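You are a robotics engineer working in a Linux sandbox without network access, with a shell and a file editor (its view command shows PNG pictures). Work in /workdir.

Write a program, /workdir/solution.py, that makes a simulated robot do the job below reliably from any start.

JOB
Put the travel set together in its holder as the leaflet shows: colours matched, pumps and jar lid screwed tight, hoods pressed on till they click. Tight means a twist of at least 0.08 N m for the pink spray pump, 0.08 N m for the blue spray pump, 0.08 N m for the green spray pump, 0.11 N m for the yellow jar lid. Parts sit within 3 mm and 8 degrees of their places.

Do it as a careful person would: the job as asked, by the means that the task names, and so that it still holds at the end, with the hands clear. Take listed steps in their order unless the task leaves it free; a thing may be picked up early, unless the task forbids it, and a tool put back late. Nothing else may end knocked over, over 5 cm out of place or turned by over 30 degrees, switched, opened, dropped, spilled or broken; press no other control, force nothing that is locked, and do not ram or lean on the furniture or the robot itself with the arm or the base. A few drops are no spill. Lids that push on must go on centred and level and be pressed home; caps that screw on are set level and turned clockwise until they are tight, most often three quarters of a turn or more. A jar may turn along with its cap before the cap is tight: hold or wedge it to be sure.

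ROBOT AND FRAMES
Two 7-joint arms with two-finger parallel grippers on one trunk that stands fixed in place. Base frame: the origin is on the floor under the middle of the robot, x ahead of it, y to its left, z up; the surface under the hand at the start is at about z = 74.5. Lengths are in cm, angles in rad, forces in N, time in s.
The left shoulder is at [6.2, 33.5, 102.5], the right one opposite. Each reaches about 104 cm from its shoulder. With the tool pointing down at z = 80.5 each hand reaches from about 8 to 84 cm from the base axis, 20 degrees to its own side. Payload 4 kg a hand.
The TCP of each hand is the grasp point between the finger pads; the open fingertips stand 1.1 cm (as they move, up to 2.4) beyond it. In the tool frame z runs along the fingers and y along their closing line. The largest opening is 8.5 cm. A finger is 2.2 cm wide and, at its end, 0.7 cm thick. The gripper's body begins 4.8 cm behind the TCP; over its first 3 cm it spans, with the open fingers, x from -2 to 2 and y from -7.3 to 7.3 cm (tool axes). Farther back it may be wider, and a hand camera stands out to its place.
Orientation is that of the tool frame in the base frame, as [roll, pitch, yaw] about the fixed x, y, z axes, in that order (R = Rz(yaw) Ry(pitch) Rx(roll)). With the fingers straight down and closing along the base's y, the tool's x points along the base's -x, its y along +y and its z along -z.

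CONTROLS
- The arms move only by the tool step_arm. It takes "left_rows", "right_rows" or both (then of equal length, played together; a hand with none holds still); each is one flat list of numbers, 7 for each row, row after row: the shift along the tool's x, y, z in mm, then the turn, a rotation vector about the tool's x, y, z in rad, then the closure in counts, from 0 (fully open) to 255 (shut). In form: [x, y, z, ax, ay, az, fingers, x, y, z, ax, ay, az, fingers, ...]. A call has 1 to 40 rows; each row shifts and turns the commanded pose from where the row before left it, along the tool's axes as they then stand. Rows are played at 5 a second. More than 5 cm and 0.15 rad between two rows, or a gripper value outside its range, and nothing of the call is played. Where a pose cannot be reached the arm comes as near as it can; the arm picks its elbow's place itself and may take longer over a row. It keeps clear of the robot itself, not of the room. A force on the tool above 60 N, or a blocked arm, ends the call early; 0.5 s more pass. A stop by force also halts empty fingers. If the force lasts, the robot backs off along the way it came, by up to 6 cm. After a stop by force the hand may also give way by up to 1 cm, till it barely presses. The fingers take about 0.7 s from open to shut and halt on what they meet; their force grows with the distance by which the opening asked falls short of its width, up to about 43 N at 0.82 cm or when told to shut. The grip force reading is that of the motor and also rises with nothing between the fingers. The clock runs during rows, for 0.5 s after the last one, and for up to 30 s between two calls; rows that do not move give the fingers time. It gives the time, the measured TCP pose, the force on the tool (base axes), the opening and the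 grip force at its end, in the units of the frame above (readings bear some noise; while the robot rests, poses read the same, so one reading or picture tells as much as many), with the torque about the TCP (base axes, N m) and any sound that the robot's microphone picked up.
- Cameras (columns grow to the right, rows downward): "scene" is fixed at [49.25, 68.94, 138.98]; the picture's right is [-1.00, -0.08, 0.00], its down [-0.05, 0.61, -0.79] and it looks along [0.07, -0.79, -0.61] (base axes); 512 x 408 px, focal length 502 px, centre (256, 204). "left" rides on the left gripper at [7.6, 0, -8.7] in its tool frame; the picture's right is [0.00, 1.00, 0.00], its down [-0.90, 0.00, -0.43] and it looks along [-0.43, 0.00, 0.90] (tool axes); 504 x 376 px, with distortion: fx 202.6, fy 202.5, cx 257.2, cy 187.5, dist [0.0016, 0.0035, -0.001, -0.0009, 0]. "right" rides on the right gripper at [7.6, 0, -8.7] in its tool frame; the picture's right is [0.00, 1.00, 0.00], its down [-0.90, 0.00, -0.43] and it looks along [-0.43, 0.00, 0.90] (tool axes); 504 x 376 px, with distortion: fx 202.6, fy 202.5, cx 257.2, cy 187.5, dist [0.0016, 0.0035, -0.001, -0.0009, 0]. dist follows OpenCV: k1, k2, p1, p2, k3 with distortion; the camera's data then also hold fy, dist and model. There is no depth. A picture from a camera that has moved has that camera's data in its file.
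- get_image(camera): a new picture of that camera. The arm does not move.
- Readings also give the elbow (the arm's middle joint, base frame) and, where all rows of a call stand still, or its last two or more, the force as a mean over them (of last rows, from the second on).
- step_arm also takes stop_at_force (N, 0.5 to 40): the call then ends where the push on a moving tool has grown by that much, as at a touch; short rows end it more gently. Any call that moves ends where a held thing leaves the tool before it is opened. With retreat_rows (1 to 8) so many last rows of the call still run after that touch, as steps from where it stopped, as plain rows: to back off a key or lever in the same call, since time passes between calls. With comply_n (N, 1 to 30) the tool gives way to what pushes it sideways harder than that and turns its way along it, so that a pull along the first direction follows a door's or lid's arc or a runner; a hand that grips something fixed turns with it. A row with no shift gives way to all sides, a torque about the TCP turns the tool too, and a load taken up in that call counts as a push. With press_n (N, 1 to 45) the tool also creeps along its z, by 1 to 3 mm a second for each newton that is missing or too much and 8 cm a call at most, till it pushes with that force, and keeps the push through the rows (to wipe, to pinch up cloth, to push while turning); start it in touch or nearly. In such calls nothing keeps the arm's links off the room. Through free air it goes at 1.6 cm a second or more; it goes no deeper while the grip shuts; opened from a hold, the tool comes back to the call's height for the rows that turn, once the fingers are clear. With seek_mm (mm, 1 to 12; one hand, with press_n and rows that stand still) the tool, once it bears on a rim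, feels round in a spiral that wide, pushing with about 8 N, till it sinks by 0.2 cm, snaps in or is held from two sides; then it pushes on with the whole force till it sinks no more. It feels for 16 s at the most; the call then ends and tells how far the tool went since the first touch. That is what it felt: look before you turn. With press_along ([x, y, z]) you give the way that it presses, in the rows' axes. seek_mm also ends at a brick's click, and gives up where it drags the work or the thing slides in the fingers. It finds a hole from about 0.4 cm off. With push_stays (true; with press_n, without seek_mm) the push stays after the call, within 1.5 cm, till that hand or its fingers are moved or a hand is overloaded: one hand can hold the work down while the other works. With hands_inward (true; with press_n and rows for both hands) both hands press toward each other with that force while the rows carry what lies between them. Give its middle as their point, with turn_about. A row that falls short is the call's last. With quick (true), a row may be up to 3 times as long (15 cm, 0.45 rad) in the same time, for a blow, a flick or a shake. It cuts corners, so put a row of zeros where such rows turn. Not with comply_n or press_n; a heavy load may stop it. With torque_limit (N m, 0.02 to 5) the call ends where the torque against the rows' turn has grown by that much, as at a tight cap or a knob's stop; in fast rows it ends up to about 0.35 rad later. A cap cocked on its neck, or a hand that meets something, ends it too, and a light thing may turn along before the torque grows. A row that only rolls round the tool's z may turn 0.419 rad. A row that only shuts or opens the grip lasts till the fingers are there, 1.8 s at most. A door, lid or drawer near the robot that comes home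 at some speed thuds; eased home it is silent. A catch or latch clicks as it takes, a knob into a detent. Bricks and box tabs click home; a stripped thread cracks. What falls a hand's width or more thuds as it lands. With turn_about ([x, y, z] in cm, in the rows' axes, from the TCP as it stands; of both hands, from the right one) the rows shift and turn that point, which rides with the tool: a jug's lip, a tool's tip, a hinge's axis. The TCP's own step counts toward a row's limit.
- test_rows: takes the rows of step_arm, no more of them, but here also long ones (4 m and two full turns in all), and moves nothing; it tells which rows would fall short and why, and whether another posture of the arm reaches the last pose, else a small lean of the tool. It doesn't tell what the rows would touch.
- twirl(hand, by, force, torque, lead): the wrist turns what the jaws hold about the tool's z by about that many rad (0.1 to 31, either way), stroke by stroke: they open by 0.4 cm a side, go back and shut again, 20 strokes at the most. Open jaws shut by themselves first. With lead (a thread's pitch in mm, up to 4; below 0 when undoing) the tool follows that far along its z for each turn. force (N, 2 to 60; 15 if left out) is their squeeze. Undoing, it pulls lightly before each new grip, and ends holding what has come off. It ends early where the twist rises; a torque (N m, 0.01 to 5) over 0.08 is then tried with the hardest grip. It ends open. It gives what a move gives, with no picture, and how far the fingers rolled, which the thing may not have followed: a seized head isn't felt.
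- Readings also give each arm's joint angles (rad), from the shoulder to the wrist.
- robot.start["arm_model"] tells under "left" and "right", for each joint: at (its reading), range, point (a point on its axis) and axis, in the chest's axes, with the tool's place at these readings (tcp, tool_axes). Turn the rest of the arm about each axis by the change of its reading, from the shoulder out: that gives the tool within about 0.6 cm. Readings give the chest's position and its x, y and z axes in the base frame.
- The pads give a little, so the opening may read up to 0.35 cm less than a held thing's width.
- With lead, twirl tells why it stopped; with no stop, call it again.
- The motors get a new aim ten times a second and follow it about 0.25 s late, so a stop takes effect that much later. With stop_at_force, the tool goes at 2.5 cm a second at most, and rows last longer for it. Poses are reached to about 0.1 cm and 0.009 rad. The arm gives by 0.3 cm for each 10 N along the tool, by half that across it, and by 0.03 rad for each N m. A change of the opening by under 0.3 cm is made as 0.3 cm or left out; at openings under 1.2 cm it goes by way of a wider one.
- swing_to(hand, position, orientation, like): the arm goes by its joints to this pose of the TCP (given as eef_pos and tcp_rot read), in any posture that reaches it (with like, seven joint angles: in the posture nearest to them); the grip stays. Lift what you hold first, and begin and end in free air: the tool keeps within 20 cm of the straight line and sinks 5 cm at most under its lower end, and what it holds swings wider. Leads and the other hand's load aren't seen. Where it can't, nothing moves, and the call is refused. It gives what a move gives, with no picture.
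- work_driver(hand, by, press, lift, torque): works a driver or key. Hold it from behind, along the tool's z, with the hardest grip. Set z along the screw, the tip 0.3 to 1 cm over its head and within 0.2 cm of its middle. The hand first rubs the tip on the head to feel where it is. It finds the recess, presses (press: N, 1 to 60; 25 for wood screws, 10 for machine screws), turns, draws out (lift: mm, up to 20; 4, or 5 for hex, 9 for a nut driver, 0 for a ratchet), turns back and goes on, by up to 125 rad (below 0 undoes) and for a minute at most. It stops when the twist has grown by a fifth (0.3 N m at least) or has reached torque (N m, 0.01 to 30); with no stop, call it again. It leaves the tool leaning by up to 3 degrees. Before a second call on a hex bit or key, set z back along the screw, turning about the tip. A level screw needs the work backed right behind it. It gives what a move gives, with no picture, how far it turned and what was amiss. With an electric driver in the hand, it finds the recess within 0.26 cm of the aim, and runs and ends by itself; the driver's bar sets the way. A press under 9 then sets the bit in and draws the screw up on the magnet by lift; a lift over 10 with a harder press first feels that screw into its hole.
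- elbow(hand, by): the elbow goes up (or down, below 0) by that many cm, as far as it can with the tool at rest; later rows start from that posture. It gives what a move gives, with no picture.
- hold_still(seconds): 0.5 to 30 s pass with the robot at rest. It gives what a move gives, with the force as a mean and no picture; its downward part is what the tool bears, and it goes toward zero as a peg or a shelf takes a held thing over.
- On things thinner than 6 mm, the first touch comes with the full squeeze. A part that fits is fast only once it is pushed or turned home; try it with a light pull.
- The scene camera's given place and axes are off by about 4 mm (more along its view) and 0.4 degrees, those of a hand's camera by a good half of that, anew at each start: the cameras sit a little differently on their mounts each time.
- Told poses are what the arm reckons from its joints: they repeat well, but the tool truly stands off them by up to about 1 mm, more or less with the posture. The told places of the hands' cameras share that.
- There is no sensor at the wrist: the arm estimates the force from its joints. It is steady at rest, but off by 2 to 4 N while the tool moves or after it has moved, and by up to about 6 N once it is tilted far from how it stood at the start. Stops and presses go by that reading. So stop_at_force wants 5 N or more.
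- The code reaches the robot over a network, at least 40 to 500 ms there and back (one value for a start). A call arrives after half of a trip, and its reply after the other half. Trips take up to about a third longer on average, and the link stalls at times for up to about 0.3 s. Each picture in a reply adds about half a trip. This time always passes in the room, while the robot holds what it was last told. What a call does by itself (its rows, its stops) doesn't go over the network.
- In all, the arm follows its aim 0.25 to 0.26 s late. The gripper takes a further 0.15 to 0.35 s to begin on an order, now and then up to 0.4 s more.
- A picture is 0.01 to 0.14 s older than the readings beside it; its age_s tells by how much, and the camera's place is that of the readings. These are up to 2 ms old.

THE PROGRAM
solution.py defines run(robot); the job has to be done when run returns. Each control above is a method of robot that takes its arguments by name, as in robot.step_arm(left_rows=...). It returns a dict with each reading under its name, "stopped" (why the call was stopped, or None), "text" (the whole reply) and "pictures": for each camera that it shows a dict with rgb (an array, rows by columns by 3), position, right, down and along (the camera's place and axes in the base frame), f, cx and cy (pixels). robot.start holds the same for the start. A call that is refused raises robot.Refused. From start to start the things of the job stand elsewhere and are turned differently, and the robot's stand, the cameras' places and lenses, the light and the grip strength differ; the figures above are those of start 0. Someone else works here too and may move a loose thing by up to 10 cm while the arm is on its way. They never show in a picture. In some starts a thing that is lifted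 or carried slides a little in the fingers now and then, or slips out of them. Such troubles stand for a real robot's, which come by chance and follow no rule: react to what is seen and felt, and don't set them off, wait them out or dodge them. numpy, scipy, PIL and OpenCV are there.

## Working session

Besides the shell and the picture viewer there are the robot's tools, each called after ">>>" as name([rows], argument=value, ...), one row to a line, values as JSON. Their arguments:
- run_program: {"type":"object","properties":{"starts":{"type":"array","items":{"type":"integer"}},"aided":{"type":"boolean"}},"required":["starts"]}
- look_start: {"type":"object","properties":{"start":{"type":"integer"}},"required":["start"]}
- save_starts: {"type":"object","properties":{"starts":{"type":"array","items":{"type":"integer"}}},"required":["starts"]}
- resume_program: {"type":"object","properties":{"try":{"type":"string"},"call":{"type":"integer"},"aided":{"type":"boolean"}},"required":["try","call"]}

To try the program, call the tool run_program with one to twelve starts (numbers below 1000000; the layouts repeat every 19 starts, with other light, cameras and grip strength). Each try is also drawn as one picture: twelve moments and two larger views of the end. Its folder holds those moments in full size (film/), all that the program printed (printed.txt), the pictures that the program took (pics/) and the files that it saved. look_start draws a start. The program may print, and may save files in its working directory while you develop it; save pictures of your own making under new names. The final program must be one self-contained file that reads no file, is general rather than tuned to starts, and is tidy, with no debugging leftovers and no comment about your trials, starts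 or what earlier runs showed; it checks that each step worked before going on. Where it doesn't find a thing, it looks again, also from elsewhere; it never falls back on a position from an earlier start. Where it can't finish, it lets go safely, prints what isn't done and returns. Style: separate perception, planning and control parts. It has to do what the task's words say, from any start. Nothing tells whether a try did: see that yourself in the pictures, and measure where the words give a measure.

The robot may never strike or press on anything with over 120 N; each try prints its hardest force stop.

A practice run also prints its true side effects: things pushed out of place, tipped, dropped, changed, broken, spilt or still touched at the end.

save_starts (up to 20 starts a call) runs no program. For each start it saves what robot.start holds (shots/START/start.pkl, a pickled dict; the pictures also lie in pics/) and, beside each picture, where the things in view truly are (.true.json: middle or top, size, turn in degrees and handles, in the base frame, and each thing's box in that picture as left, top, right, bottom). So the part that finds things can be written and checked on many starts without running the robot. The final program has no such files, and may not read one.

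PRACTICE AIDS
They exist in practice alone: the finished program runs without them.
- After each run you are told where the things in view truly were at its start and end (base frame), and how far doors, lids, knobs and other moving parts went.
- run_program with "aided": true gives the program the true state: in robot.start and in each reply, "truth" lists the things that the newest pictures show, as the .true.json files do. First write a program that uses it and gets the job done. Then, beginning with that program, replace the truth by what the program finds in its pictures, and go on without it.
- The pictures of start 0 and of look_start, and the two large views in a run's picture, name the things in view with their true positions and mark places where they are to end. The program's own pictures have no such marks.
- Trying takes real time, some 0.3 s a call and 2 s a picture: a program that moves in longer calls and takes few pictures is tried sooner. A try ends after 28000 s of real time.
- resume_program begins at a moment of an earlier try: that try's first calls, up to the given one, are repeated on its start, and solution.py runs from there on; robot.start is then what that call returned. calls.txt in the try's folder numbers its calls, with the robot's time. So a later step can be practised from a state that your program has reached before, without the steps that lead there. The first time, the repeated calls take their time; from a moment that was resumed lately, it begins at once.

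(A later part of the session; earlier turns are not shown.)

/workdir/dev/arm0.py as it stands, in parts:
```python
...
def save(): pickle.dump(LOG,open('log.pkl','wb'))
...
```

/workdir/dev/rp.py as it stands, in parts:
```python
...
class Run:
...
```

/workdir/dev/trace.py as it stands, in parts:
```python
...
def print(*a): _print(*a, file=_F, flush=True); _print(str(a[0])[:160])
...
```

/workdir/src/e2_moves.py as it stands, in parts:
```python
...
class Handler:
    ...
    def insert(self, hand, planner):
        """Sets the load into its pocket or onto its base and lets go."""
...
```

>>> run_program(starts=[121,122,126,131,137,138,133,134,136,125,128,132], aided=false)

```text
start 121: the program ran to its end; ended at 1343 s after 893 calls; force stops 0; side effects: none; picture: runs/029_start121/film.png
truly, at the start (base frame, cm): travel set holder middle [48.5, -8.8, 75.8], turned -138.0 degrees; pink travel bottle middle [37.3, 25.3, 79.5], turned -180.0 degrees; blue travel bottle middle [27.8, 22.7, 78.7], turned -86.0 degrees; green travel bottle middle [41.1, 17.3, 79.5], turned -52.0 degrees; yellow travel jar middle [50.0, 7.8, 77.0], turned -27.0 degrees; pink spray pump middle [29.6, -43.7, 75.7], turned 162.0 degrees; pink pump hood middle [41.9, -25.8, 75.8], turned -116.0 degrees; blue spray pump middle [28.0, -29.9, 75.8], turned -80.0 degrees; blue pump hood middle [39.8, -50.5, 76.6], turned 106.0 degrees; green spray pump middle [39.7, -45.0, 76.6], turned 11.0 degrees; green pump hood middle [45.0, -50.8, 76.6], turned 163.0 degrees; yellow jar lid middle [30.7, 11.4, 75.1], turned -31.0 degrees; pump rack middle [41.9, -40.9, 78.2], turned -80.0 degrees; teal face towel middle [61.6, -63.9, 76.5], its own corners [[67.7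, -73.8, 75.9], [54.8, -64.0, 74.8], [54.3, -65.2, 78.6], [71.9, -54.8, 74.8]], 32% lying open; bottle board middle [47.4, 21.2, 74.9], turned -73.0 degrees; travel set leaflet middle [77.9, -15.8, 87.8], turned -69.0 degrees
truly, at the end (base frame, cm): travel set holder middle [48.8, -8.8, 75.8], turned -137.0 degrees; pink travel bottle middle [55.2, -2.9, 79.2], turned 43.0 degrees; blue travel bottle middle [51.2, -6.6, 79.2], turned 131.0 degrees; green travel bottle middle [47.2, -10.2, 79.2], turned 132.0 degrees; yellow travel jar middle [42.7, -14.4, 77.1], turned -48.0 degrees; pink spray pump middle [55.2, -2.9, 80.9], turned 96.0 degrees; pink pump hood middle [55.2, -2.9, 85.1], turned 103.0 degrees; blue spray pump middle [51.2, -6.6, 80.9], turned -60.0 degrees; blue pump hood middle [51.2, -6.6, 85.1], turned 73.0 degrees; green spray pump middle [47.2, -10.2, 80.9], turned -82.0 degrees; green pump hood middle [47.2, -10.2, 85.1], turned -69.0 degrees; yellow jar lid middle [42.7, -14.4, 79.1], turned 68.0 degrees; pump rack middle [41.9, -40.9, 78.2], turned -80.0 degrees; teal face towel middle [61.6, -63.9, 76.5], its own corners [[67.7, -73.8, 75.9], [54.8, -64.0, 74.8], [54.3, -65.2, 78.6], [71.9, -54.8, 74.8]], 32% lying open; bottle board middle [47.4, 21.2, 74.9], turned -73.0 degrees
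The travel set is complete.

start 122: the program ran to its end; ended at 1621 s after 937 calls; force stops 0; side effects: none; picture: runs/029_start122/film.png
truly, at the start (base frame, cm): travel set holder middle [56.7, -1.8, 75.8], turned -171.0 degrees; pink travel bottle middle [37.7, 29.3, 76.1], turned -117.0 degrees; blue travel bottle middle [40.9, 10.2, 76.1], turned 26.0 degrees; green travel bottle middle [63.4, 37.3, 78.7], turned 109.0 degrees; yellow travel jar middle [57.5, 14.5, 77.4], turned -119.0 degrees; pink spray pump middle [57.9, -14.3, 75.8], turned -112.0 degrees; pink pump hood middle [37.3, -23.0, 75.8], turned -105.0 degrees; blue spray pump middle [50.2, -48.5, 75.8], turned -77.0 degrees; blue pump hood middle [37.0, -35.5, 75.8], turned -147.0 degrees; green spray pump middle [45.7, -21.3, 75.8], turned -10.0 degrees; green pump hood middle [38.5, -42.9, 75.8], turned -48.0 degrees; yellow jar lid middle [59.0, 23.0, 75.9], turned -18.0 degrees; pump rack middle [51.5, -34.0, 78.2], turned -90.0 degrees; bottle board middle [54.8, 22.3, 74.9], turned -95.0 degrees; travel set leaflet middle [85.0, -15.7, 87.8], turned -91.0 degrees
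truly, at the end (base frame, cm): travel set holder middle [57.0, -1.6, 75.8], turned -171.0 degrees; pink travel bottle middle [65.6, -0.3, 79.2], turned -173.0 degrees; blue travel bottle middle [60.3, -1.1, 79.2], turned 8.0 degrees; green travel bottle middle [55.0, -1.9, 79.2], turned 98.0 degrees; yellow travel jar middle [48.8, -2.9, 77.1], turned -172.0 degrees; pink spray pump middle [65.6, -0.3, 80.9], turned -60.0 degrees; pink pump hood middle [65.6, -0.3, 85.1], turned -110.0 degrees; blue spray pump middle [60.3, -1.1, 80.9], turned 45.0 degrees; blue pump hood middle [60.3, -1.1, 85.1], turned -126.0 degrees; green spray pump middle [55.0, -1.9, 80.9], turned -123.0 degrees; green pump hood middle [55.0, -1.9, 85.1], turned 148.0 degrees; yellow jar lid middle [48.8, -2.9, 79.1], turned 133.0 degrees; pump rack middle [51.5, -34.0, 78.2], turned -90.0 degrees; teal face towel middle [71.6, -58.9, 76.5], its own corners [[77.7, -68.8, 75.9], [64.8, -59.0, 74.8], [64.3, -60.2, 78.6], [81.9, -49.8, 74.8]], 32% lying open; bottle board middle [54.8, 22.3, 74.9], turned -95.0 degrees
The travel set is complete.

start 126: the program ran to its end; ended at 1670 s after 1127 calls; force stops 0; side effects: none; picture: runs/029_start126/film.png
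truly, at the start (base frame, cm): travel set holder middle [33.2, -7.8, 75.8], turned -113.0 degrees; pink travel bottle middle [50.4, 18.1, 79.5], turned 175.0 degrees; blue travel bottle middle [28.2, 24.3, 78.7], turned 92.0 degrees; green travel bottle middle [39.1, 13.5, 79.5], turned 51.0 degrees; yellow travel jar middle [27.4, 16.5, 76.6], turned 27.0 degrees; pink spray pump middle [46.2, -19.6, 75.8], turned -90.0 degrees; pink pump hood middle [32.1, -35.0, 76.6], turned 135.0 degrees; blue spray pump middle [42.6, -45.1, 76.6], turned 75.0 degrees; blue pump hood middle [35.1, -29.7, 76.6], turned -139.0 degrees; green spray pump middle [49.8, -35.2, 76.6], turned 167.0 degrees; green pump hood middle [48.5, -41.9, 76.6], turned -171.0 degrees; yellow jar lid middle [50.5, 5.6, 75.7], turned 110.0 degrees; pump rack middle [41.6, -34.7, 78.2], turned -105.0 degrees; teal face towel middle [61.6, -63.9, 76.5], its own corners [[67.7, -73.8, 75.9], [54.8, -64.0, 74.8], [54.3, -65.2, 78.6], [71.9, -54.8, 74.8]], 32% lying open; travel set leaflet middle [76.6, -14.7, 87.8], turned -107.0 degrees; bottle board middle [42.6, 17.0, 74.9], turned -91.0 degrees
truly, at the end (base frame, cm): travel set holder middle [33.4, -7.8, 75.8], turned -114.0 degrees; pink travel bottle middle [36.9, 0.2, 79.2], turned 65.0 degrees; blue travel bottle middle [34.7, -4.8, 79.2], turned -25.0 degrees; green travel bottle middle [32.5, -9.7, 79.2], turned 66.0 degrees; yellow travel jar middle [30.1, -15.4, 77.1], turned -116.0 degrees; pink spray pump middle [36.9, 0.2, 80.9], turned 51.0 degrees; pink pump hood middle [36.9, 0.2, 85.1], turned -50.0 degrees; blue spray pump middle [34.7, -4.8, 80.9], turned -172.0 degrees; blue pump hood middle [34.7, -4.8, 85.1], turned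 170.0 degrees; green spray pump middle [32.5, -9.7, 80.9], turned -33.0 degrees; green pump hood middle [32.5, -9.7, 85.1], turned 132.0 degrees; yellow jar lid middle [30.1, -15.4, 79.1], turned 12.0 degrees; pump rack middle [41.6, -34.7, 78.2], turned -105.0 degrees; teal face towel middle [61.6, -63.9, 76.5], its own corners [[67.7, -73.8, 75.9], [54.8, -64.0, 74.8], [54.3, -65.2, 78.6], [71.9, -54.8, 74.8]], 32% lying open
green pump: the fingers shut to 0.0 cm instead of 0.4 cm
green pump: no grip takes the green pump to its place
green pump: no grip takes the green pump to its place
green pump: the green pump slipped out of the fingers
The travel set is complete.

start 131: the program ran to its end; ended at 1833 s after 979 calls; force stops 0; side effects: none; picture: runs/029_start131/film.png
truly, at the start (base frame, cm): travel set holder middle [37.5, 12.5, 75.8], turned 169.0 degrees; pink travel bottle middle [32.8, 47.2, 79.5], turned -143.0 degrees; blue travel bottle middle [43.9, 28.2, 79.5], turned -85.0 degrees; green travel bottle middle [41.0, 38.5, 79.5], turned 154.0 degrees; yellow travel jar middle [27.0, 24.9, 77.1], turned -14.0 degrees; pink spray pump middle [42.6, -26.4, 76.6], turned 1.0 degrees; pink pump hood middle [43.2, -34.3, 76.6], turned -16.0 degrees; blue spray pump middle [32.9, -21.3, 77.3], turned -148.0 degrees; blue pump hood middle [28.4, -21.2, 75.8], turned 143.0 degrees; green spray pump middle [31.4, -11.0, 75.8], turned -140.0 degrees; green pump hood middle [48.5, -11.7, 75.8], turned -83.0 degrees; yellow jar lid middle [46.2, 43.8, 75.9], turned 100.0 degrees; pump rack middle [41.5, -24.0, 78.2], turned -90.0 degrees; bottle board middle [38.2, 35.1, 74.9], turned -105.0 degrees; travel set leaflet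 middle [76.0, -1.1, 87.8], turned -105.0 degrees
truly, at the end (base frame, cm): travel set holder middle [37.6, 12.4, 75.8], turned 169.0 degrees; pink travel bottle middle [46.2, 10.8, 79.2], turned -101.0 degrees; blue travel bottle middle [40.9, 11.8, 79.2], turned -102.0 degrees; green travel bottle middle [35.6, 12.8, 79.2], turned 168.0 degrees; yellow travel jar middle [29.5, 14.0, 77.1], turned -11.0 degrees; pink spray pump middle [46.2, 10.8, 80.9], turned 173.0 degrees; pink pump hood middle [46.2, 10.8, 85.1], turned -91.0 degrees; blue spray pump middle [40.9, 11.8, 80.9], turned -2.0 degrees; blue pump hood middle [40.9, 11.8, 85.1], turned -98.0 degrees; green spray pump middle [35.6, 12.8, 80.9], turned 73.0 degrees; green pump hood middle [35.6, 12.8, 85.1], turned 178.0 degrees; yellow jar lid middle [29.5, 14.0, 79.1], turned -42.0 degrees; teal face towel middle [61.6, -48.9, 76.5], its own corners [[67.7, -58.8, 75.9], [54.8, -49.0, 74.8], [54.3, -50.2, 78.6], [71.9, -39.8, 74.8]], 32% lying open; bottle board middle [38.2, 35.1, 74.9], turned -105.0 degrees; pump rack middle [41.5, -24.0, 78.2], turned -90.0 degrees
pink pump: no grip takes the pink pump to its place
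The travel set is complete.

start 137: the program ran to its end; ended at 2969 s after 2558 calls; force stops 0; side effects: none; picture: runs/029_start137/film.png
truly, at the start (base frame, cm): travel set holder middle [34.0, -3.2, 75.8], turned -91.0 degrees; pink travel bottle middle [42.2, 20.0, 79.5], turned -156.0 degrees; blue travel bottle middle [55.0, 25.1, 79.5], turned -145.0 degrees; green travel bottle middle [31.7, 38.2, 76.1], turned -23.0 degrees; yellow travel jar middle [41.2, 28.1, 77.4], turned 176.0 degrees; pink spray pump middle [34.3, -37.5, 75.9], turned -176.0 degrees; pink pump hood middle [55.6, -21.5, 75.7], turned -18.0 degrees; blue spray pump middle [46.1, -45.3, 75.8], turned 149.0 degrees; blue pump hood middle [45.4, -34.2, 76.6], turned 46.0 degrees; green spray pump middle [47.4, -22.1, 75.8], turned -90.0 degrees; green pump hood middle [37.6, -47.0, 75.8], turned 57.0 degrees; yellow jar lid middle [44.7, 36.4, 75.8], turned 142.0 degrees; bottle board middle [48.4, 24.7, 74.9], turned -92.0 degrees; pump rack middle [46.5, -34.0, 78.2], turned -90.0 degrees; travel set leaflet middle [79.2, -8.0, 87.8], turned -90.0 degrees
truly, at the end (base frame, cm): travel set holder middle [34.0, -3.2, 75.8], turned -91.0 degrees; pink travel bottle middle [42.2, 20.0, 79.5], turned -156.0 degrees; blue travel bottle middle [55.0, 25.1, 79.5], turned -145.0 degrees; green travel bottle middle [31.7, 38.2, 76.1], turned -23.0 degrees; yellow travel jar middle [33.8, -11.6, 77.1], turned -91.0 degrees; pink spray pump middle [34.3, -37.5, 75.9], turned -176.0 degrees; pink pump hood middle [55.6, -21.5, 75.7], turned -18.0 degrees; blue spray pump middle [46.1, -45.3, 75.8], turned 149.0 degrees; blue pump hood middle [45.4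, -34.2, 76.6], turned 46.0 degrees; green spray pump middle [47.4, -22.1, 75.8], turned -90.0 degrees; green pump hood middle [37.6, -47.0, 75.8], turned 57.0 degrees; yellow jar lid middle [44.7, 36.4, 75.8], turned 142.0 degrees; pump rack middle [46.5, -34.0, 78.2], turned -90.0 degrees; teal face towel middle [66.6, -58.9, 76.5], its own corners [[72.7, -68.8, 75.9], [59.8, -59.0, 74.8], [59.3, -60.2, 78.6], [76.9, -49.8, 74.8]], 32% lying open; bottle board middle [48.4, 24.7, 74.9], turned -92.0 degrees
pink bottle: the pink bottle is nowhere to be seen
blue bottle: the blue bottle is nowhere to be seen
green bottle: the green bottle is nowhere to be seen
pink bottle: the pink bottle is nowhere to be seen
blue bottle: the blue bottle is nowhere to be seen
green bottle: the green bottle is nowhere to be seen
pink bottle: the pink bottle is nowhere to be seen
blue bottle: the blue bottle is nowhere to be seen
green bottle: the green bottle is nowhere to be seen
pink bottle: the pink bottle is nowhere to be seen
blue bottle: the blue bottle is nowhere to be seen
green bottle: the green bottle is nowhere to be seen
pink bottle: the pink bottle is nowhere to be seen
blue bottle: the blue bottle is nowhere to be seen
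green bottle: the green bottle is nowhere to be seen
pink bottle: the pink bottle is nowhere to be seen
blue bottle: the blue bottle is nowhere to be seen
green bottle: the green bottle is nowhere to be seen
pink bottle: the pink bottle is nowhere to be seen
blue bottle: the blue bottle is nowhere to be seen
green bottle: the green bottle is nowhere to be seen
pink bottle: the pink bottle is nowhere to be seen
blue bottle: the blue bottle is nowhere to be seen
green bottle: the green bottle is nowhere to be seen
yellow lid: the yellow lid is nowhere to be seen
yellow lid: the yellow lid is nowhere to be seen
yellow lid: the yellow lid is nowhere to be seen
yellow lid: the yellow lid is nowhere to be seen
yellow lid: the yellow lid is nowhere to be seen
yellow lid: the yellow lid is nowhere to be seen
yellow lid: the yellow lid is nowhere to be seen
yellow lid: the yellow lid is nowhere to be seen
Not done: pink bottle, blue bottle, green bottle, pink pump, blue pump, green pump, pink hood, blue hood, green hood, yellow lid.

start 138: the program ran to its end; ended at 1410 s after 946 calls; force stops 0; side effects: none; picture: runs/029_start138/film.png
truly, at the start (base frame, cm): travel set holder middle [39.8, -2.7, 75.8], turned -108.0 degrees; pink travel bottle middle [60.4, 30.2, 79.5], turned 15.0 degrees; blue travel bottle middle [39.6, 30.7, 78.7], turned -32.0 degrees; green travel bottle middle [45.8, 14.1, 79.5], turned 36.0 degrees; yellow travel jar middle [59.7, 19.2, 77.4], turned -162.0 degrees; pink spray pump middle [52.8, -19.7, 75.8], turned 50.0 degrees; pink pump hood middle [50.7, -36.4, 76.6], turned -149.0 degrees; blue spray pump middle [58.1, -21.7, 75.8], turned -129.0 degrees; blue pump hood middle [41.1, -33.3, 75.8],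 turned 121.0 degrees; green spray pump middle [44.0, -24.8, 75.8], turned 60.0 degrees; green pump hood middle [53.0, -44.4, 76.6], turned 172.0 degrees; yellow jar lid middle [38.5, 14.6, 75.1], turned 160.0 degrees; bottle board middle [52.8, 24.2, 74.9], turned -92.0 degrees; pump rack middle [54.9, -34.2, 78.2], turned -84.0 degrees; travel set leaflet middle [83.9, -15.7, 87.8], turned -89.0 degrees
truly, at the end (base frame, cm): travel set holder middle [40.0, -2.6, 75.8], turned -109.0 degrees; pink travel bottle middle [42.8, 5.6, 79.2], turned 161.0 degrees; blue travel bottle middle [41.1, 0.5, 79.2], turned 161.0 degrees; green travel bottle middle [39.4, -4.6, 79.2], turned 71.0 degrees; yellow travel jar middle [37.3, -10.4, 77.1], turned -19.0 degrees; pink spray pump middle [42.8, 5.6, 80.9], turned -2.0 degrees; pink pump hood middle [42.8, 5.6, 85.1], turned -20.0 degrees; blue spray pump middle [41.1, 0.5, 80.9], turned -28.0 degrees; blue pump hood middle [41.1, 0.5, 85.1], turned -139.0 degrees; green spray pump middle [39.4, -4.6, 80.9], turned -84.0 degrees; green pump hood middle [39.4, -4.6, 85.1], turned -124.0 degrees; yellow jar lid middle [37.3, -10.4, 79.1], turned 16.0 degrees; pump rack middle [54.9, -34.2, 78.2], turned -84.0 degrees; teal face towel middle [71.6, -58.9, 76.5], its own corners [[77.7, -68.8, 75.9], [64.8, -59.0, 74.8], [64.3, -60.2, 78.6], [81.9, -49.8, 74.8]], 32% lying open; bottle board middle [52.8, 24.2, 74.9], turned -92.0 degrees
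blue hood: the blue hood is no longer where it was
The travel set is complete.

start 133: the program ran to its end; ended at 1519 s after 941 calls; force stops 0; side effects: none; picture: runs/029_start133/film.png
truly, at the start (base frame, cm): travel set holder middle [54.0, -9.0, 75.8], turned -96.0 degrees; pink travel bottle middle [44.2, 9.8, 78.7], turned 131.0 degrees; blue travel bottle middle [59.9, 9.9, 79.5], turned 178.0 degrees; green travel bottle middle [53.6, 10.0, 79.5], turned -66.0 degrees; yellow travel jar middle [59.2, 26.9, 77.4], turned 166.0 degrees; pink spray pump middle [41.7, -36.8, 75.8], turned -19.0 degrees; pink pump hood middle [54.1, -29.2, 76.6], turned -121.0 degrees; blue spray pump middle [53.2, -38.8, 76.6], turned -66.0 degrees; blue pump hood middle [50.1, -46.3, 76.6], turned -33.0 degrees; green spray pump middle [42.8, -42.7, 75.8], turned 104.0 degrees; green pump hood middle [46.6, -27.1, 75.7], turned -169.0 degrees; yellow jar lid middle [48.4, 19.9, 75.6], turned 31.0 degrees; pump rack middle [55.6, -38.5, 78.2], turned -83.0 degrees; bottle board middle [59.1, 17.8, 74.9], turned -98.0 degrees
truly, at the end (base frame, cm): travel set holder middle [54.1, -9.0, 75.8], turned -96.0 degrees; pink travel bottle middle [55.0, -0.3, 79.2], turned -6.0 degrees; blue travel bottle middle [54.5, -5.6, 79.2], turned 84.0 degrees; green travel bottle middle [53.9, -11.1, 79.2], turned -97.0 degrees; yellow travel jar middle [53.3, -17.2, 77.1], turned 84.0 degrees; pink spray pump middle [55.0, -0.3, 80.9], turned 98.0 degrees; pink pump hood middle [55.0, -0.3, 85.1], turned -83.0 degrees; blue spray pump middle [54.5, -5.6, 80.9], turned -145.0 degrees; blue pump hood middle [54.5, -5.6, 85.1], turned -13.0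 degrees; green spray pump middle [53.9, -11.1, 80.9], turned -146.0 degrees; green pump hood middle [53.9, -11.1, 85.1], turned 113.0 degrees; yellow jar lid middle [53.3, -17.2, 79.1], turned 67.0 degrees; pump rack middle [55.6, -38.5, 78.2], turned -83.0 degrees; teal face towel middle [76.6, -63.9, 76.5], its own corners [[82.7, -73.8, 75.9], [69.8, -64.0, 74.8], [69.3, -65.2, 78.6], [86.9, -54.8, 74.8]], 32% lying open
The travel set is complete.

start 134: the program ran to its end; ended at 1562 s after 948 calls; force stops 0; side effects: none; picture: runs/029_start134/film.png
truly, at the start (base frame, cm): travel set holder middle [60.1, 1.2, 75.8], turned 42.0 degrees; pink travel bottle middle [67.3, 41.3, 78.7], turned -31.0 degrees; blue travel bottle middle [64.7, 20.4, 79.5], turned -5.0 degrees; green travel bottle middle [59.0, 38.9, 79.5], turned -72.0 degrees; yellow travel jar middle [42.9, 22.7, 76.6], turned -69.0 degrees; pink spray pump middle [40.7, -25.2, 75.8], turned -1.0 degrees; pink pump hood middle [59.3, -40.8, 76.6], turned -169.0 degrees; blue spray pump middle [44.6, -40.6, 75.8], turned -133.0 degrees; blue pump hood middle [64.4, -16.4, 75.8], turned 172.0 degrees; green spray pump middle [49.5, -17.8, 75.8], turned 123.0 degrees; green pump hood middle [53.2, -40.9, 76.6], turned -178.0 degrees; yellow jar lid middle [43.0, 38.8, 75.1], turned 80.0 degrees; pump rack middle [53.9, -30.9, 78.2], turned -86.0 degrees; bottle board middle [56.5, 29.0, 74.9], turned -90.0 degrees
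truly, at the end (base frame, cm): travel set holder middle [60.3, 1.2, 75.8], turned 41.0 degrees; pink travel bottle middle [53.8, -4.5, 79.2], turned 131.0 degrees; blue travel bottle middle [57.9, -0.9, 79.2], turned 130.0 degrees; green travel bottle middle [62.0, 2.6, 79.2], turned -139.0 degrees; yellow travel jar middle [66.5, 6.7, 77.1], turned 129.0 degrees; pink spray pump middle [53.8, -4.5, 80.9], turned -150.0 degrees; pink pump hood middle [53.8, -4.5, 85.1], turned 118.0 degrees; blue spray pump middle [57.9, -0.9, 80.9], turned 93.0 degrees; blue pump hood middle [57.9, -0.9, 85.1], turned 138.0 degrees; green spray pump middle [62.0, 2.6, 80.9], turned 80.0 degrees; green pump hood middle [62.0, 2.6, 85.1], turned -28.0 degrees; yellow jar lid middle [66.5, 6.7, 79.1], turned 116.0 degrees; pump rack middle [53.9, -30.9, 78.2], turned -86.0 degrees; bottle board middle [56.5, 29.0, 74.9], turned -90.0 degrees; teal face towel middle [76.6, -53.9, 76.5], its own corners [[82.7, -63.8, 75.9], [69.8, -54.0, 74.8], [69.3, -55.2, 78.6], [86.9, -44.8, 74.8]], 32% lying open
The travel set is complete.

start 136: the program ran to its end; ended at 1710 s after 1014 calls; force stops 0; side effects: none; picture: runs/029_start136/film.png
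truly, at the start (base frame, cm): travel set holder middle [54.8, 2.8, 75.8], turned 17.0 degrees; pink travel bottle middle [37.1, 33.3, 78.7], turned 33.0 degrees; blue travel bottle middle [62.7, 40.6, 78.7], turned 115.0 degrees; green travel bottle middle [48.8, 19.6, 79.5], turned 93.0 degrees; yellow travel jar middle [53.3, 43.0, 77.1], turned -10.0 degrees; pink spray pump middle [45.7, -28.6, 76.6], turned -4.0 degrees; pink pump hood middle [39.5, -35.2, 76.1], turned -111.0 degrees; blue spray pump middle [44.5, -20.5, 76.6], turned -113.0 degrees; blue pump hood middle [38.1, -20.2, 75.7], turned 84.0 degrees; green spray pump middle [37.3, -40.7, 75.8], turned -164.0 degrees; green pump hood middle [57.2, -37.2, 76.6], turned -49.0 degrees; yellow jar lid middle [59.3, 20.4, 75.8], turned 144.0 degrees; pump rack middle [50.0, -26.9, 78.2], turned -89.0 degrees; teal face towel middle [71.6, -53.9, 76.5], its own corners [[77.7, -63.8, 75.9], [64.8, -54.0, 74.8], [64.3, -55.2, 78.6], [81.9, -44.8, 74.8]], 32% lying open; bottle board middle [50.8, 29.9, 74.9], turned -88.0 degrees; travel set leaflet middle [87.4, -6.3, 87.8], turned -97.0 degrees
truly, at the end (base frame, cm): travel set holder middle [54.9, 2.8, 75.8], turned 16.0 degrees; pink travel bottle middle [46.6, 0.4, 79.2], turned -75.0 degrees; blue travel bottle middle [51.8, 1.9, 79.2], turned -74.0 degrees; green travel bottle middle [56.9, 3.5, 79.2], turned -74.0 degrees; yellow travel jar middle [62.8, 5.2, 77.1], turned 105.0 degrees; pink spray pump middle [46.6, 0.4, 80.9], turned -84.0 degrees; pink pump hood middle [46.6, 0.4, 85.1], turned -131.0 degrees; blue spray pump middle [51.8, 1.9, 80.9], turned -65.0 degrees; blue pump hood middle [51.8, 1.9, 85.1], turned -104.0 degrees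; green spray pump middle [56.9, 3.5, 80.9], turned -154.0 degrees; green pump hood middle [56.9, 3.5, 85.1], turned -1.0 degrees; yellow jar lid middle [62.8, 5.2, 79.1], turned 157.0 degrees; bottle board middle [50.8, 29.9, 74.9], turned -88.0 degrees; teal face towel middle [71.6, -53.9, 76.5], its own corners [[77.7, -63.8, 75.9], [64.8, -54.0, 74.8], [64.3, -55.2, 78.6], [81.9, -44.8, 74.8]], 32% lying open; pump rack middle [50.0, -26.9, 78.2], turned -89.0 degrees
pink pump: the pink pump is no longer where it was
The travel set is complete.

start 125: the program ran to its end; ended at 1586 s after 911 calls; force stops 0; side effects: none; picture: runs/029_start125/film.png
truly, at the start (base frame, cm): travel set holder middle [46.3, -13.7, 75.8], turned -15.0 degrees; pink travel bottle middle [46.3, 13.9, 79.5], turned 15.0 degrees; blue travel bottle middle [45.4, 3.6, 78.7], turned -161.0 degrees; green travel bottle middle [35.7, 26.3, 79.5], turned 123.0 degrees; yellow travel jar middle [27.4, 0.7, 76.6], turned 63.0 degrees; pink spray pump middle [45.4, -35.5, 76.6], turned 98.0 degrees; pink pump hood middle [30.8, -45.4, 75.8], turned -107.0 degrees; blue spray pump middle [29.0, -34.5, 75.8], turned -81.0 degrees; blue pump hood middle [48.7, -45.8, 76.6], turned -48.0 degrees; green spray pump middle [41.0, -49.5, 75.8], turned 13.0 degrees; green pump hood middle [40.3, -42.2, 76.6], turned -136.0 degrees; yellow jar lid middle [29.5, 18.3, 75.1], turned -70.0 degrees; travel set leaflet middle [75.2, -3.8, 87.8], turned -99.0 degrees; pump rack middle [47.2, -42.9, 78.2], turned -61.0 degrees; teal face towel middle [61.5, -69.0, 76.5], its own corners [[67.7, -78.8, 75.9], [54.8, -69.0, 74.8], [54.3, -70.2, 78.6], [71.9, -59.8, 74.8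]], 32% lying open; bottle board middle [43.4, 16.7, 74.9], turned -81.0 degrees
truly, at the end (base frame, cm): travel set holder middle [46.5, -13.5, 75.8], turned -15.0 degrees; pink travel bottle middle [38.1, -11.2, 79.2], turned 164.0 degrees; blue travel bottle middle [43.3, -12.6, 79.2], turned 74.0 degrees; green travel bottle middle [48.5, -14.1, 79.2], turned 73.0 degrees; yellow travel jar middle [54.5, -15.7, 77.1], turned 162.0 degrees; pink spray pump middle [38.1, -11.2, 80.9], turned 108.0 degrees; pink pump hood middle [38.1, -11.2, 85.1], turned 98.0 degrees; blue spray pump middle [43.3, -12.6, 80.9], turned -79.0 degrees; blue pump hood middle [43.3, -12.6, 85.1], turned -134.0 degrees; green spray pump middle [48.5, -14.1, 80.9], turned -54.0 degrees; green pump hood middle [48.5, -14.1, 85.1], turned 76.0 degrees; yellow jar lid middle [54.5, -15.7, 79.1], turned -94.0 degrees; pump rack middle [47.2, -42.9, 78.2], turned -61.0 degrees; teal face towel middle [61.5, -69.0, 76.5], its own corners [[67.7, -78.8, 75.9], [54.8, -69.0, 74.8], [54.3, -70.2, 78.6], [71.9, -59.8, 74.8]], 32% lying open
The travel set is complete.

start 128: the program ran to its end; ended at 1539 s after 1003 calls; force stops 0; side effects: none; picture: runs/029_start128/film.png
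truly, at the start (base frame, cm): travel set holder middle [58.8, -3.2, 75.8], turned 157.0 degrees; pink travel bottle middle [57.2, 22.2, 79.5], turned 91.0 degrees; blue travel bottle middle [51.3, 11.3, 76.1], turned 114.0 degrees; green travel bottle middle [39.2, 26.4, 78.7], turned 107.0 degrees; yellow travel jar middle [40.4, 35.9, 76.6], turned 167.0 degrees; pink spray pump middle [55.7, -44.7, 76.6], turned -38.0 degrees; pink pump hood middle [43.3, -26.8, 76.6], turned -175.0 degrees; blue spray pump middle [61.2, -35.4, 76.6], turned -74.0 degrees; blue pump hood middle [38.1, -22.0, 75.8], turned -100.0 degrees; green spray pump middle [55.2, -20.7, 75.8], turned 106.0 degrees; green pump hood middle [38.3, -35.9, 75.8], turned -125.0 degrees; yellow jar lid middle [56.5, 37.5, 75.9], turned -21.0 degrees; bottle board middle [54.6, 27.8, 74.9], turned -87.0 degrees; pump rack middle [52.1, -35.8, 78.2], turned -86.0 degrees
truly, at the end (base frame, cm): travel set holder middle [59.2, -3.2, 75.8], turned 157.0 degrees; pink travel bottle middle [67.2, -6.6, 79.2], turned 66.0 degrees; blue travel bottle middle [62.3, -4.5, 79.2], turned -24.0 degrees; green travel bottle middle [57.3, -2.4, 79.2], turned 157.0 degrees; yellow travel jar middle [51.5, 0.0, 77.1], turned 65.0 degrees; blue spray pump middle [62.3, -4.5, 80.9], turned -110.0 degrees; green spray pump middle [57.3, -2.4, 80.9], turned -82.0 degrees; green pump hood middle [57.3, -2.4, 85.1], turned -66.0 degrees; yellow jar lid middle [51.5, 0.0, 79.1], turned -106.0 degrees; pump rack middle [52.1, -35.8, 78.2], turned -86.0 degrees; teal face towel middle [71.6, -58.9, 76.5], its own corners [[77.7, -68.8, 75.9], [64.8, -59.0, 74.8], [64.3, -60.2, 78.6], [81.9, -49.8, 74.8]], 32%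 lying open; bottle board middle [54.6, 27.8, 74.9], turned -87.0 degrees
green bottle: the green bottle slipped out of the fingers
blue hood: the blue hood is no longer where it was
The travel set is complete.

start 132: the program ran to its end; ended at 1586 s after 988 calls; force stops 0; side effects: none; picture: runs/029_start132/film.png
truly, at the start (base frame, cm): travel set holder middle [58.3, -12.5, 75.8], turned 68.0 degrees; pink travel bottle middle [62.0, 7.9, 79.5], turned 171.0 degrees; blue travel bottle middle [59.7, 34.0, 76.1], turned -165.0 degrees; green travel bottle middle [43.8, 12.8, 78.7], turned 56.0 degrees; yellow travel jar middle [69.8, 27.4, 76.6], turned -26.0 degrees; pink spray pump middle [48.1, -37.1, 75.9], turned 134.0 degrees; pink pump hood middle [52.8, -32.9, 75.7], turned -180.0 degrees; blue spray pump middle [48.5, -48.4, 75.8], turned -1.0 degrees; blue pump hood middle [57.9, -31.0, 75.8], turned 60.0 degrees; green spray pump middle [57.9, -45.1, 76.6], turned 33.0 degrees; green pump hood middle [53.3, -50.9, 76.6], turned -18.0 degrees; yellow jar lid middle [46.7, 19.5, 75.7], turned -103.0 degrees; bottle board middle [56.5, 14.0, 74.9], turned -90.0 degrees; pump rack middle [60.4, -46.2, 78.2], turned -90.0 degrees
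truly, at the end (base frame, cm): travel set holder middle [58.4, -12.6, 75.8], turned 68.0 degrees; pink travel bottle middle [55.1, -20.6, 79.2], turned 156.0 degrees; blue travel bottle middle [57.3, -15.7, 79.2], turned -23.0 degrees; green travel bottle middle [59.3, -10.7, 79.2], turned -114.0 degrees; yellow travel jar middle [61.6, -4.9, 77.1], turned -23.0 degrees; pink spray pump middle [55.1, -20.6, 80.9], turned -91.0 degrees; pink pump hood middle [55.1, -20.6, 85.1], turned -102.0 degrees; blue spray pump middle [57.3, -15.7, 80.9], turned 158.0 degrees; blue pump hood middle [57.3, -15.7, 85.1], turned 90.0 degrees; green spray pump middle [59.3, -10.7, 80.9], turned 159.0 degrees; green pump hood middle [59.3, -10.7, 85.1], turned -24.0 degrees; yellow jar lid middle [61.6, -4.9, 79.1], turned 142.0 degrees; pump rack middle [60.4, -46.2, 78.2], turned -90.0 degrees; teal face towel middle [76.5, -69.0, 76.5], its own corners [[82.7, -78.8, 75.9], [69.8, -69.0, 74.8], [69.3, -70.2, 78.6], [86.9, -59.8, 74.8]], 32% lying open
green bottle: the green bottle is no longer where it was
pink hood: the pink hood is no longer where it was
pink hood: the pink hood slipped out of the fingers
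The travel set is complete.
```

```bash
cd /workdir; head -30 runs/029_start137/trace.txt | sed 's/np.float64//g; s/array//g' | cut -c1-260; grep -h "stock" runs/02[79]_*/trace.txt | sed 's/np.float64//g; s/array//g; s/  */ /g' | cut -c1-240; python - <<'E'
import sys; sys.path.insert(0,'/workdir/dev')
from rp import *
from PIL import Image
R=Run('029_start137'); I=[i for i in range(24) if R.L[i]['cam']=='left']; print(I)
ims=[]
for i in I[:12]: ims.append(cv2.resize(loadim(R.files[i]),None,fx=0.75,fy=0.75))
ims=(ims+[0*ims[0]]*12)[:12]
Image.fromarray(np.vstack([np.hstack(ims[k:k+4]) for k in (0,4,8)])).save('tmp/a.png')
E
```

```text
  88.8 #74     drift holder None 
  88.8 #74 stock leaflet ['pink bottle', 'blue bottle', 'green bottle', 'yellow jar', 'yellow lid'] [(([-0.09, -0.14,  0.54]), ([-0.3 , -0.32, -0.01])), (([ 0.02,  0.14, -0.2 ]), ([ 0.43,  0.  , -0.32]))] cpu 48
  88.8 #74 == pink bottle 0.0
 190.4 #136   !! setback the pink bottle is nowhere to be seen ['run', 'run', 'assemble', 'advance', 'bring', 'locate']
pink bottle: the pink bottle is nowhere to be seen
 203.2 #145   set  blue bottle LOOSE UNFAST 
 203.2 #145 == blue bottle 0.0
 270.4 #209   !! setback the blue bottle is nowhere to be seen ['run', 'run', 'assemble', 'advance', 'bring', 'locate']
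blue bottle: the blue bottle is nowhere to be seen
 285.5 #218   set  green bottle LOOSE UNFAST 
 285.5 #218 == green bottle 0.0
 352.8 #282   !! setback the green bottle is nowhere to be seen ['run', 'run', 'assemble', 'advance', 'bring', 'locate']
green bottle: the green bottle is nowhere to be seen
 362.9 #291   set  pink bottle LOOSE UNFAST 
 362.9 #291 == pink bottle 0.6
 438.6 #355   !! setback the pink bottle is nowhere to be seen ['run', 'run', 'assemble', 'advance', 'bring', 'locate']
pink bottle: the pink bottle is nowhere to be seen
 450.8 #364   set  blue bottle LOOSE UNFAST 
 450.8 #364 == blue bottle 0.6
 519.8 #428   !! setback the blue bottle is nowhere to be seen ['run', 'run', 'assemble', 'advance', 'bring', 'locate']
blue bottle: the blue bottle is nowhere to be seen
 530.1 #437   set  green bottle LOOSE UNFAST 
 530.1 #437 == green bottle 0.6
 603.1 #501   !! setback the green bottle is nowhere to be seen ['run', 'run', 'assemble', 'advance', 'bring', 'locate']
green bottle: the green bottle is nowhere to be seen
 618.7 #510   set  pink bottle LOOSE UNFAST 
 618.7 #510 == pink bottle 1.2
 694.6 #574   !! setback the pink bottle is nowhere to be seen ['run', 'run', 'assemble', 'advance', 'bring', 'locate']
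pink bottle: the pink bottle is nowhere to be seen
 709.5 #583   set  blue bottle LOOSE UNFAST 
 84.6 #74 stock leaflet [] [(([ 0.16, 0.02, -0.15]), ([-0.06, 0.06, 0.19])), (([-0.36, -0.01, -0.07]), ([0.25, 0.06, 0.07]))] cpu 58
 80.8 #74 stock leaflet [] [(([-0.01, 0.04, -0.24]), ([ 0.26, 0.07, -0.16])), (([-0.06, 0.1 , 0.05]), ([ 0.44, 0.22, -0.54]))] cpu 46
 102.0 #74 stock leaflet [] [(([-0.06, -0.13, 0.14]), ([-0.03, -0.19, -0.52])), (([-0.09, 0.25, -0.14]), ([-0.04, -0.22, -0.33]))] cpu 61
 113.1 #74 stock leaflet [] [(([ 0.23, -0.06, 0.09]), ([ 0.26, -0.15, -0.37])), (([0.1 , 0.05, 0.02]), ([0.08, 0. , 0.07]))] cpu 60
 110.3 #74 stock leaflet ['pink hood'] [(([-0.58, 0.41, -0.23]), ([-0.04, -0.02, 0.01])), (([-0.28, 0.06, -0.28]), ([-0.09, -0.07, 0.38]))] cpu 58
 94.6 #74 stock leaflet [] [(([-0.21, -0.37, -0. ]), ([-0.01, 0.04, -0.42])), (([0.06, 0.17, 0.08]), ([-0.03, -0. , 0.44]))] cpu 56
 98.9 #74 stock leaflet [] [(([-0.05, -0.02, -0.2 ]), ([0.05, 0.01, 0.12])), (([ 0.13, -0.15, -0.15]), ([0.14, 0.22, 0.33]))] cpu 58
 104.8 #74 stock leaflet ['blue bottle'] [(([-0.1 , 0.1 , 0.06]), ([-0.02, 0.08, 0.1 ])), (([-0.22, -0.08, 0.26]), ([-0.01, 0.02, -0.28]))] cpu 57
 114.8 #74 stock leaflet ['blue pump'] [(([ 0.06, -0.02, -0.03]), ([-0.11, -0.17, 0.03])), (([ 0.35, -0.16, -0.43]), ([-0.01, 0.2 , -0.13]))] cpu 51
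 97.6 #74 stock leaflet [] [(([-0.4 , 0.09, 0.06]), ([-0.17, -0.11, 0.14])), (([-0.27, 0.31, -0.09]), ([ 0.05, 0.22, -0.22]))] cpu 54
 84.7 #74 stock leaflet [] [(([0.11, 0.09, 0.01]), ([-0.07, -0.01, -0.32])), (([-0.16, 0.25, 0.05]), ([-0.02, 0. , 0.03]))] cpu 53
 92.4 #74 stock leaflet [] [(([-0.18, 0.06, 0.22]), ([-0.13, 0.1 , 0.46])), (([-0.23, -0.15, 0.01]), ([-0.08, 0.05, -0.46]))] cpu 57
 76.9 #74 stock leaflet [] [(([-0.25, 0.04, 0.49]), ([ 0.05, -0.22, 0.49])), (([0.06, 0.09, 0.25]), ([-0.11, 0.09, 0.35]))] cpu 40
 98.2 #74 stock leaflet [] [(([-0.15, -0.05, 0.03]), ([ 0.29, -0.14, 0.29])), (([-0.19, 0.12, 0.02]), ([0.13, 0.35, 0.28]))] cpu 56
 95.9 #74 stock leaflet ['blue bottle'] [(([ 0.2 , -0.04, -0.01]), ([0.23, 0. , 0.32])), (([-0.27, 0.12, 0. ]), ([ 0.17, -0.09, -0.26]))] cpu 47
 77.8 #74 stock leaflet ['yellow jar'] [(([-0.25, 0.18, -0.05]), ([ 0.13, -0. , -0.29])), (([-0.27, -0.11, -0.48]), ([ 0.05, 0.26, -0.06]))] cpu 53
 90.6 #74 stock leaflet ['blue pump'] [(([0.11, 0.18, 0.07]), ([-0.06, -0.06, -0.38])), (([-0.03, 0.05, 0.16]), ([-0.08, 0.09, 0.02]))] cpu 56
 113.4 #74 stock leaflet ['green hood'] [(([0.17, 0.07, 0.07]), ([-0.12, 0.04, -0.44])), (([ 0.11, 0.15, -0.11]), ([-0.01, 0.23, -0.21]))] cpu 49
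 85.6 #74 stock leaflet [] [(([-0.17, -0.3 , 0.11]), ([0.27, 0.11, 0.18])), (([-0.29, -0.06, 0.12]), ([ 0.04, 0.01, -0.41]))] cpu 57
 93.0 #74 stock leaflet ['blue bottle'] [(([-0.5 , 0.17, 0.3 ]), ([ 0.05, -0.22, 0.26])), (([ 0.19, -0.05, -0.16]), ([0.01, 0.26, 0.38]))] cpu 51
 96.6 #74 stock leaflet [] [(([-0.17, -0.23, 0.06]), ([ 0.11, -0.12, -0.07])), (([-0.12, -0.07, -0.19]), ([-0.11, 0.07, 0.03]))] cpu 48
 92.6 #74 stock leaflet [] [(([-0.25, 0.03, -0.28]), ([ 0.05, 0.1 , -0.41])), (([-0.06, -0.14, 0.1 ]), ([0.07, 0.25, 0.12]))] cpu 50
 88.8 #74 stock leaflet ['pink bottle', 'blue bottle', 'green bottle', 'yellow jar', 'yellow lid'] [(([-0.09, -0.14, 0.54]), ([-0.3 , -0.32, -0.01])), (([ 0.02, 0.14, -0.2 ]), ([ 0.43, 0. , -0.32]))] cpu 48
 88.2 #75 stock leaflet [] [(([-0.03, 0.17, -0.28]), ([ 0.01, 0.03, -0.22])), (([ 0.04, -0.24, 0.05]), ([-0.29, 0.18, -0.34]))] cpu 54
[0, 1, 2, 3, 4, 5, 6, 18, 19, 20, 21, 22, 23]
```

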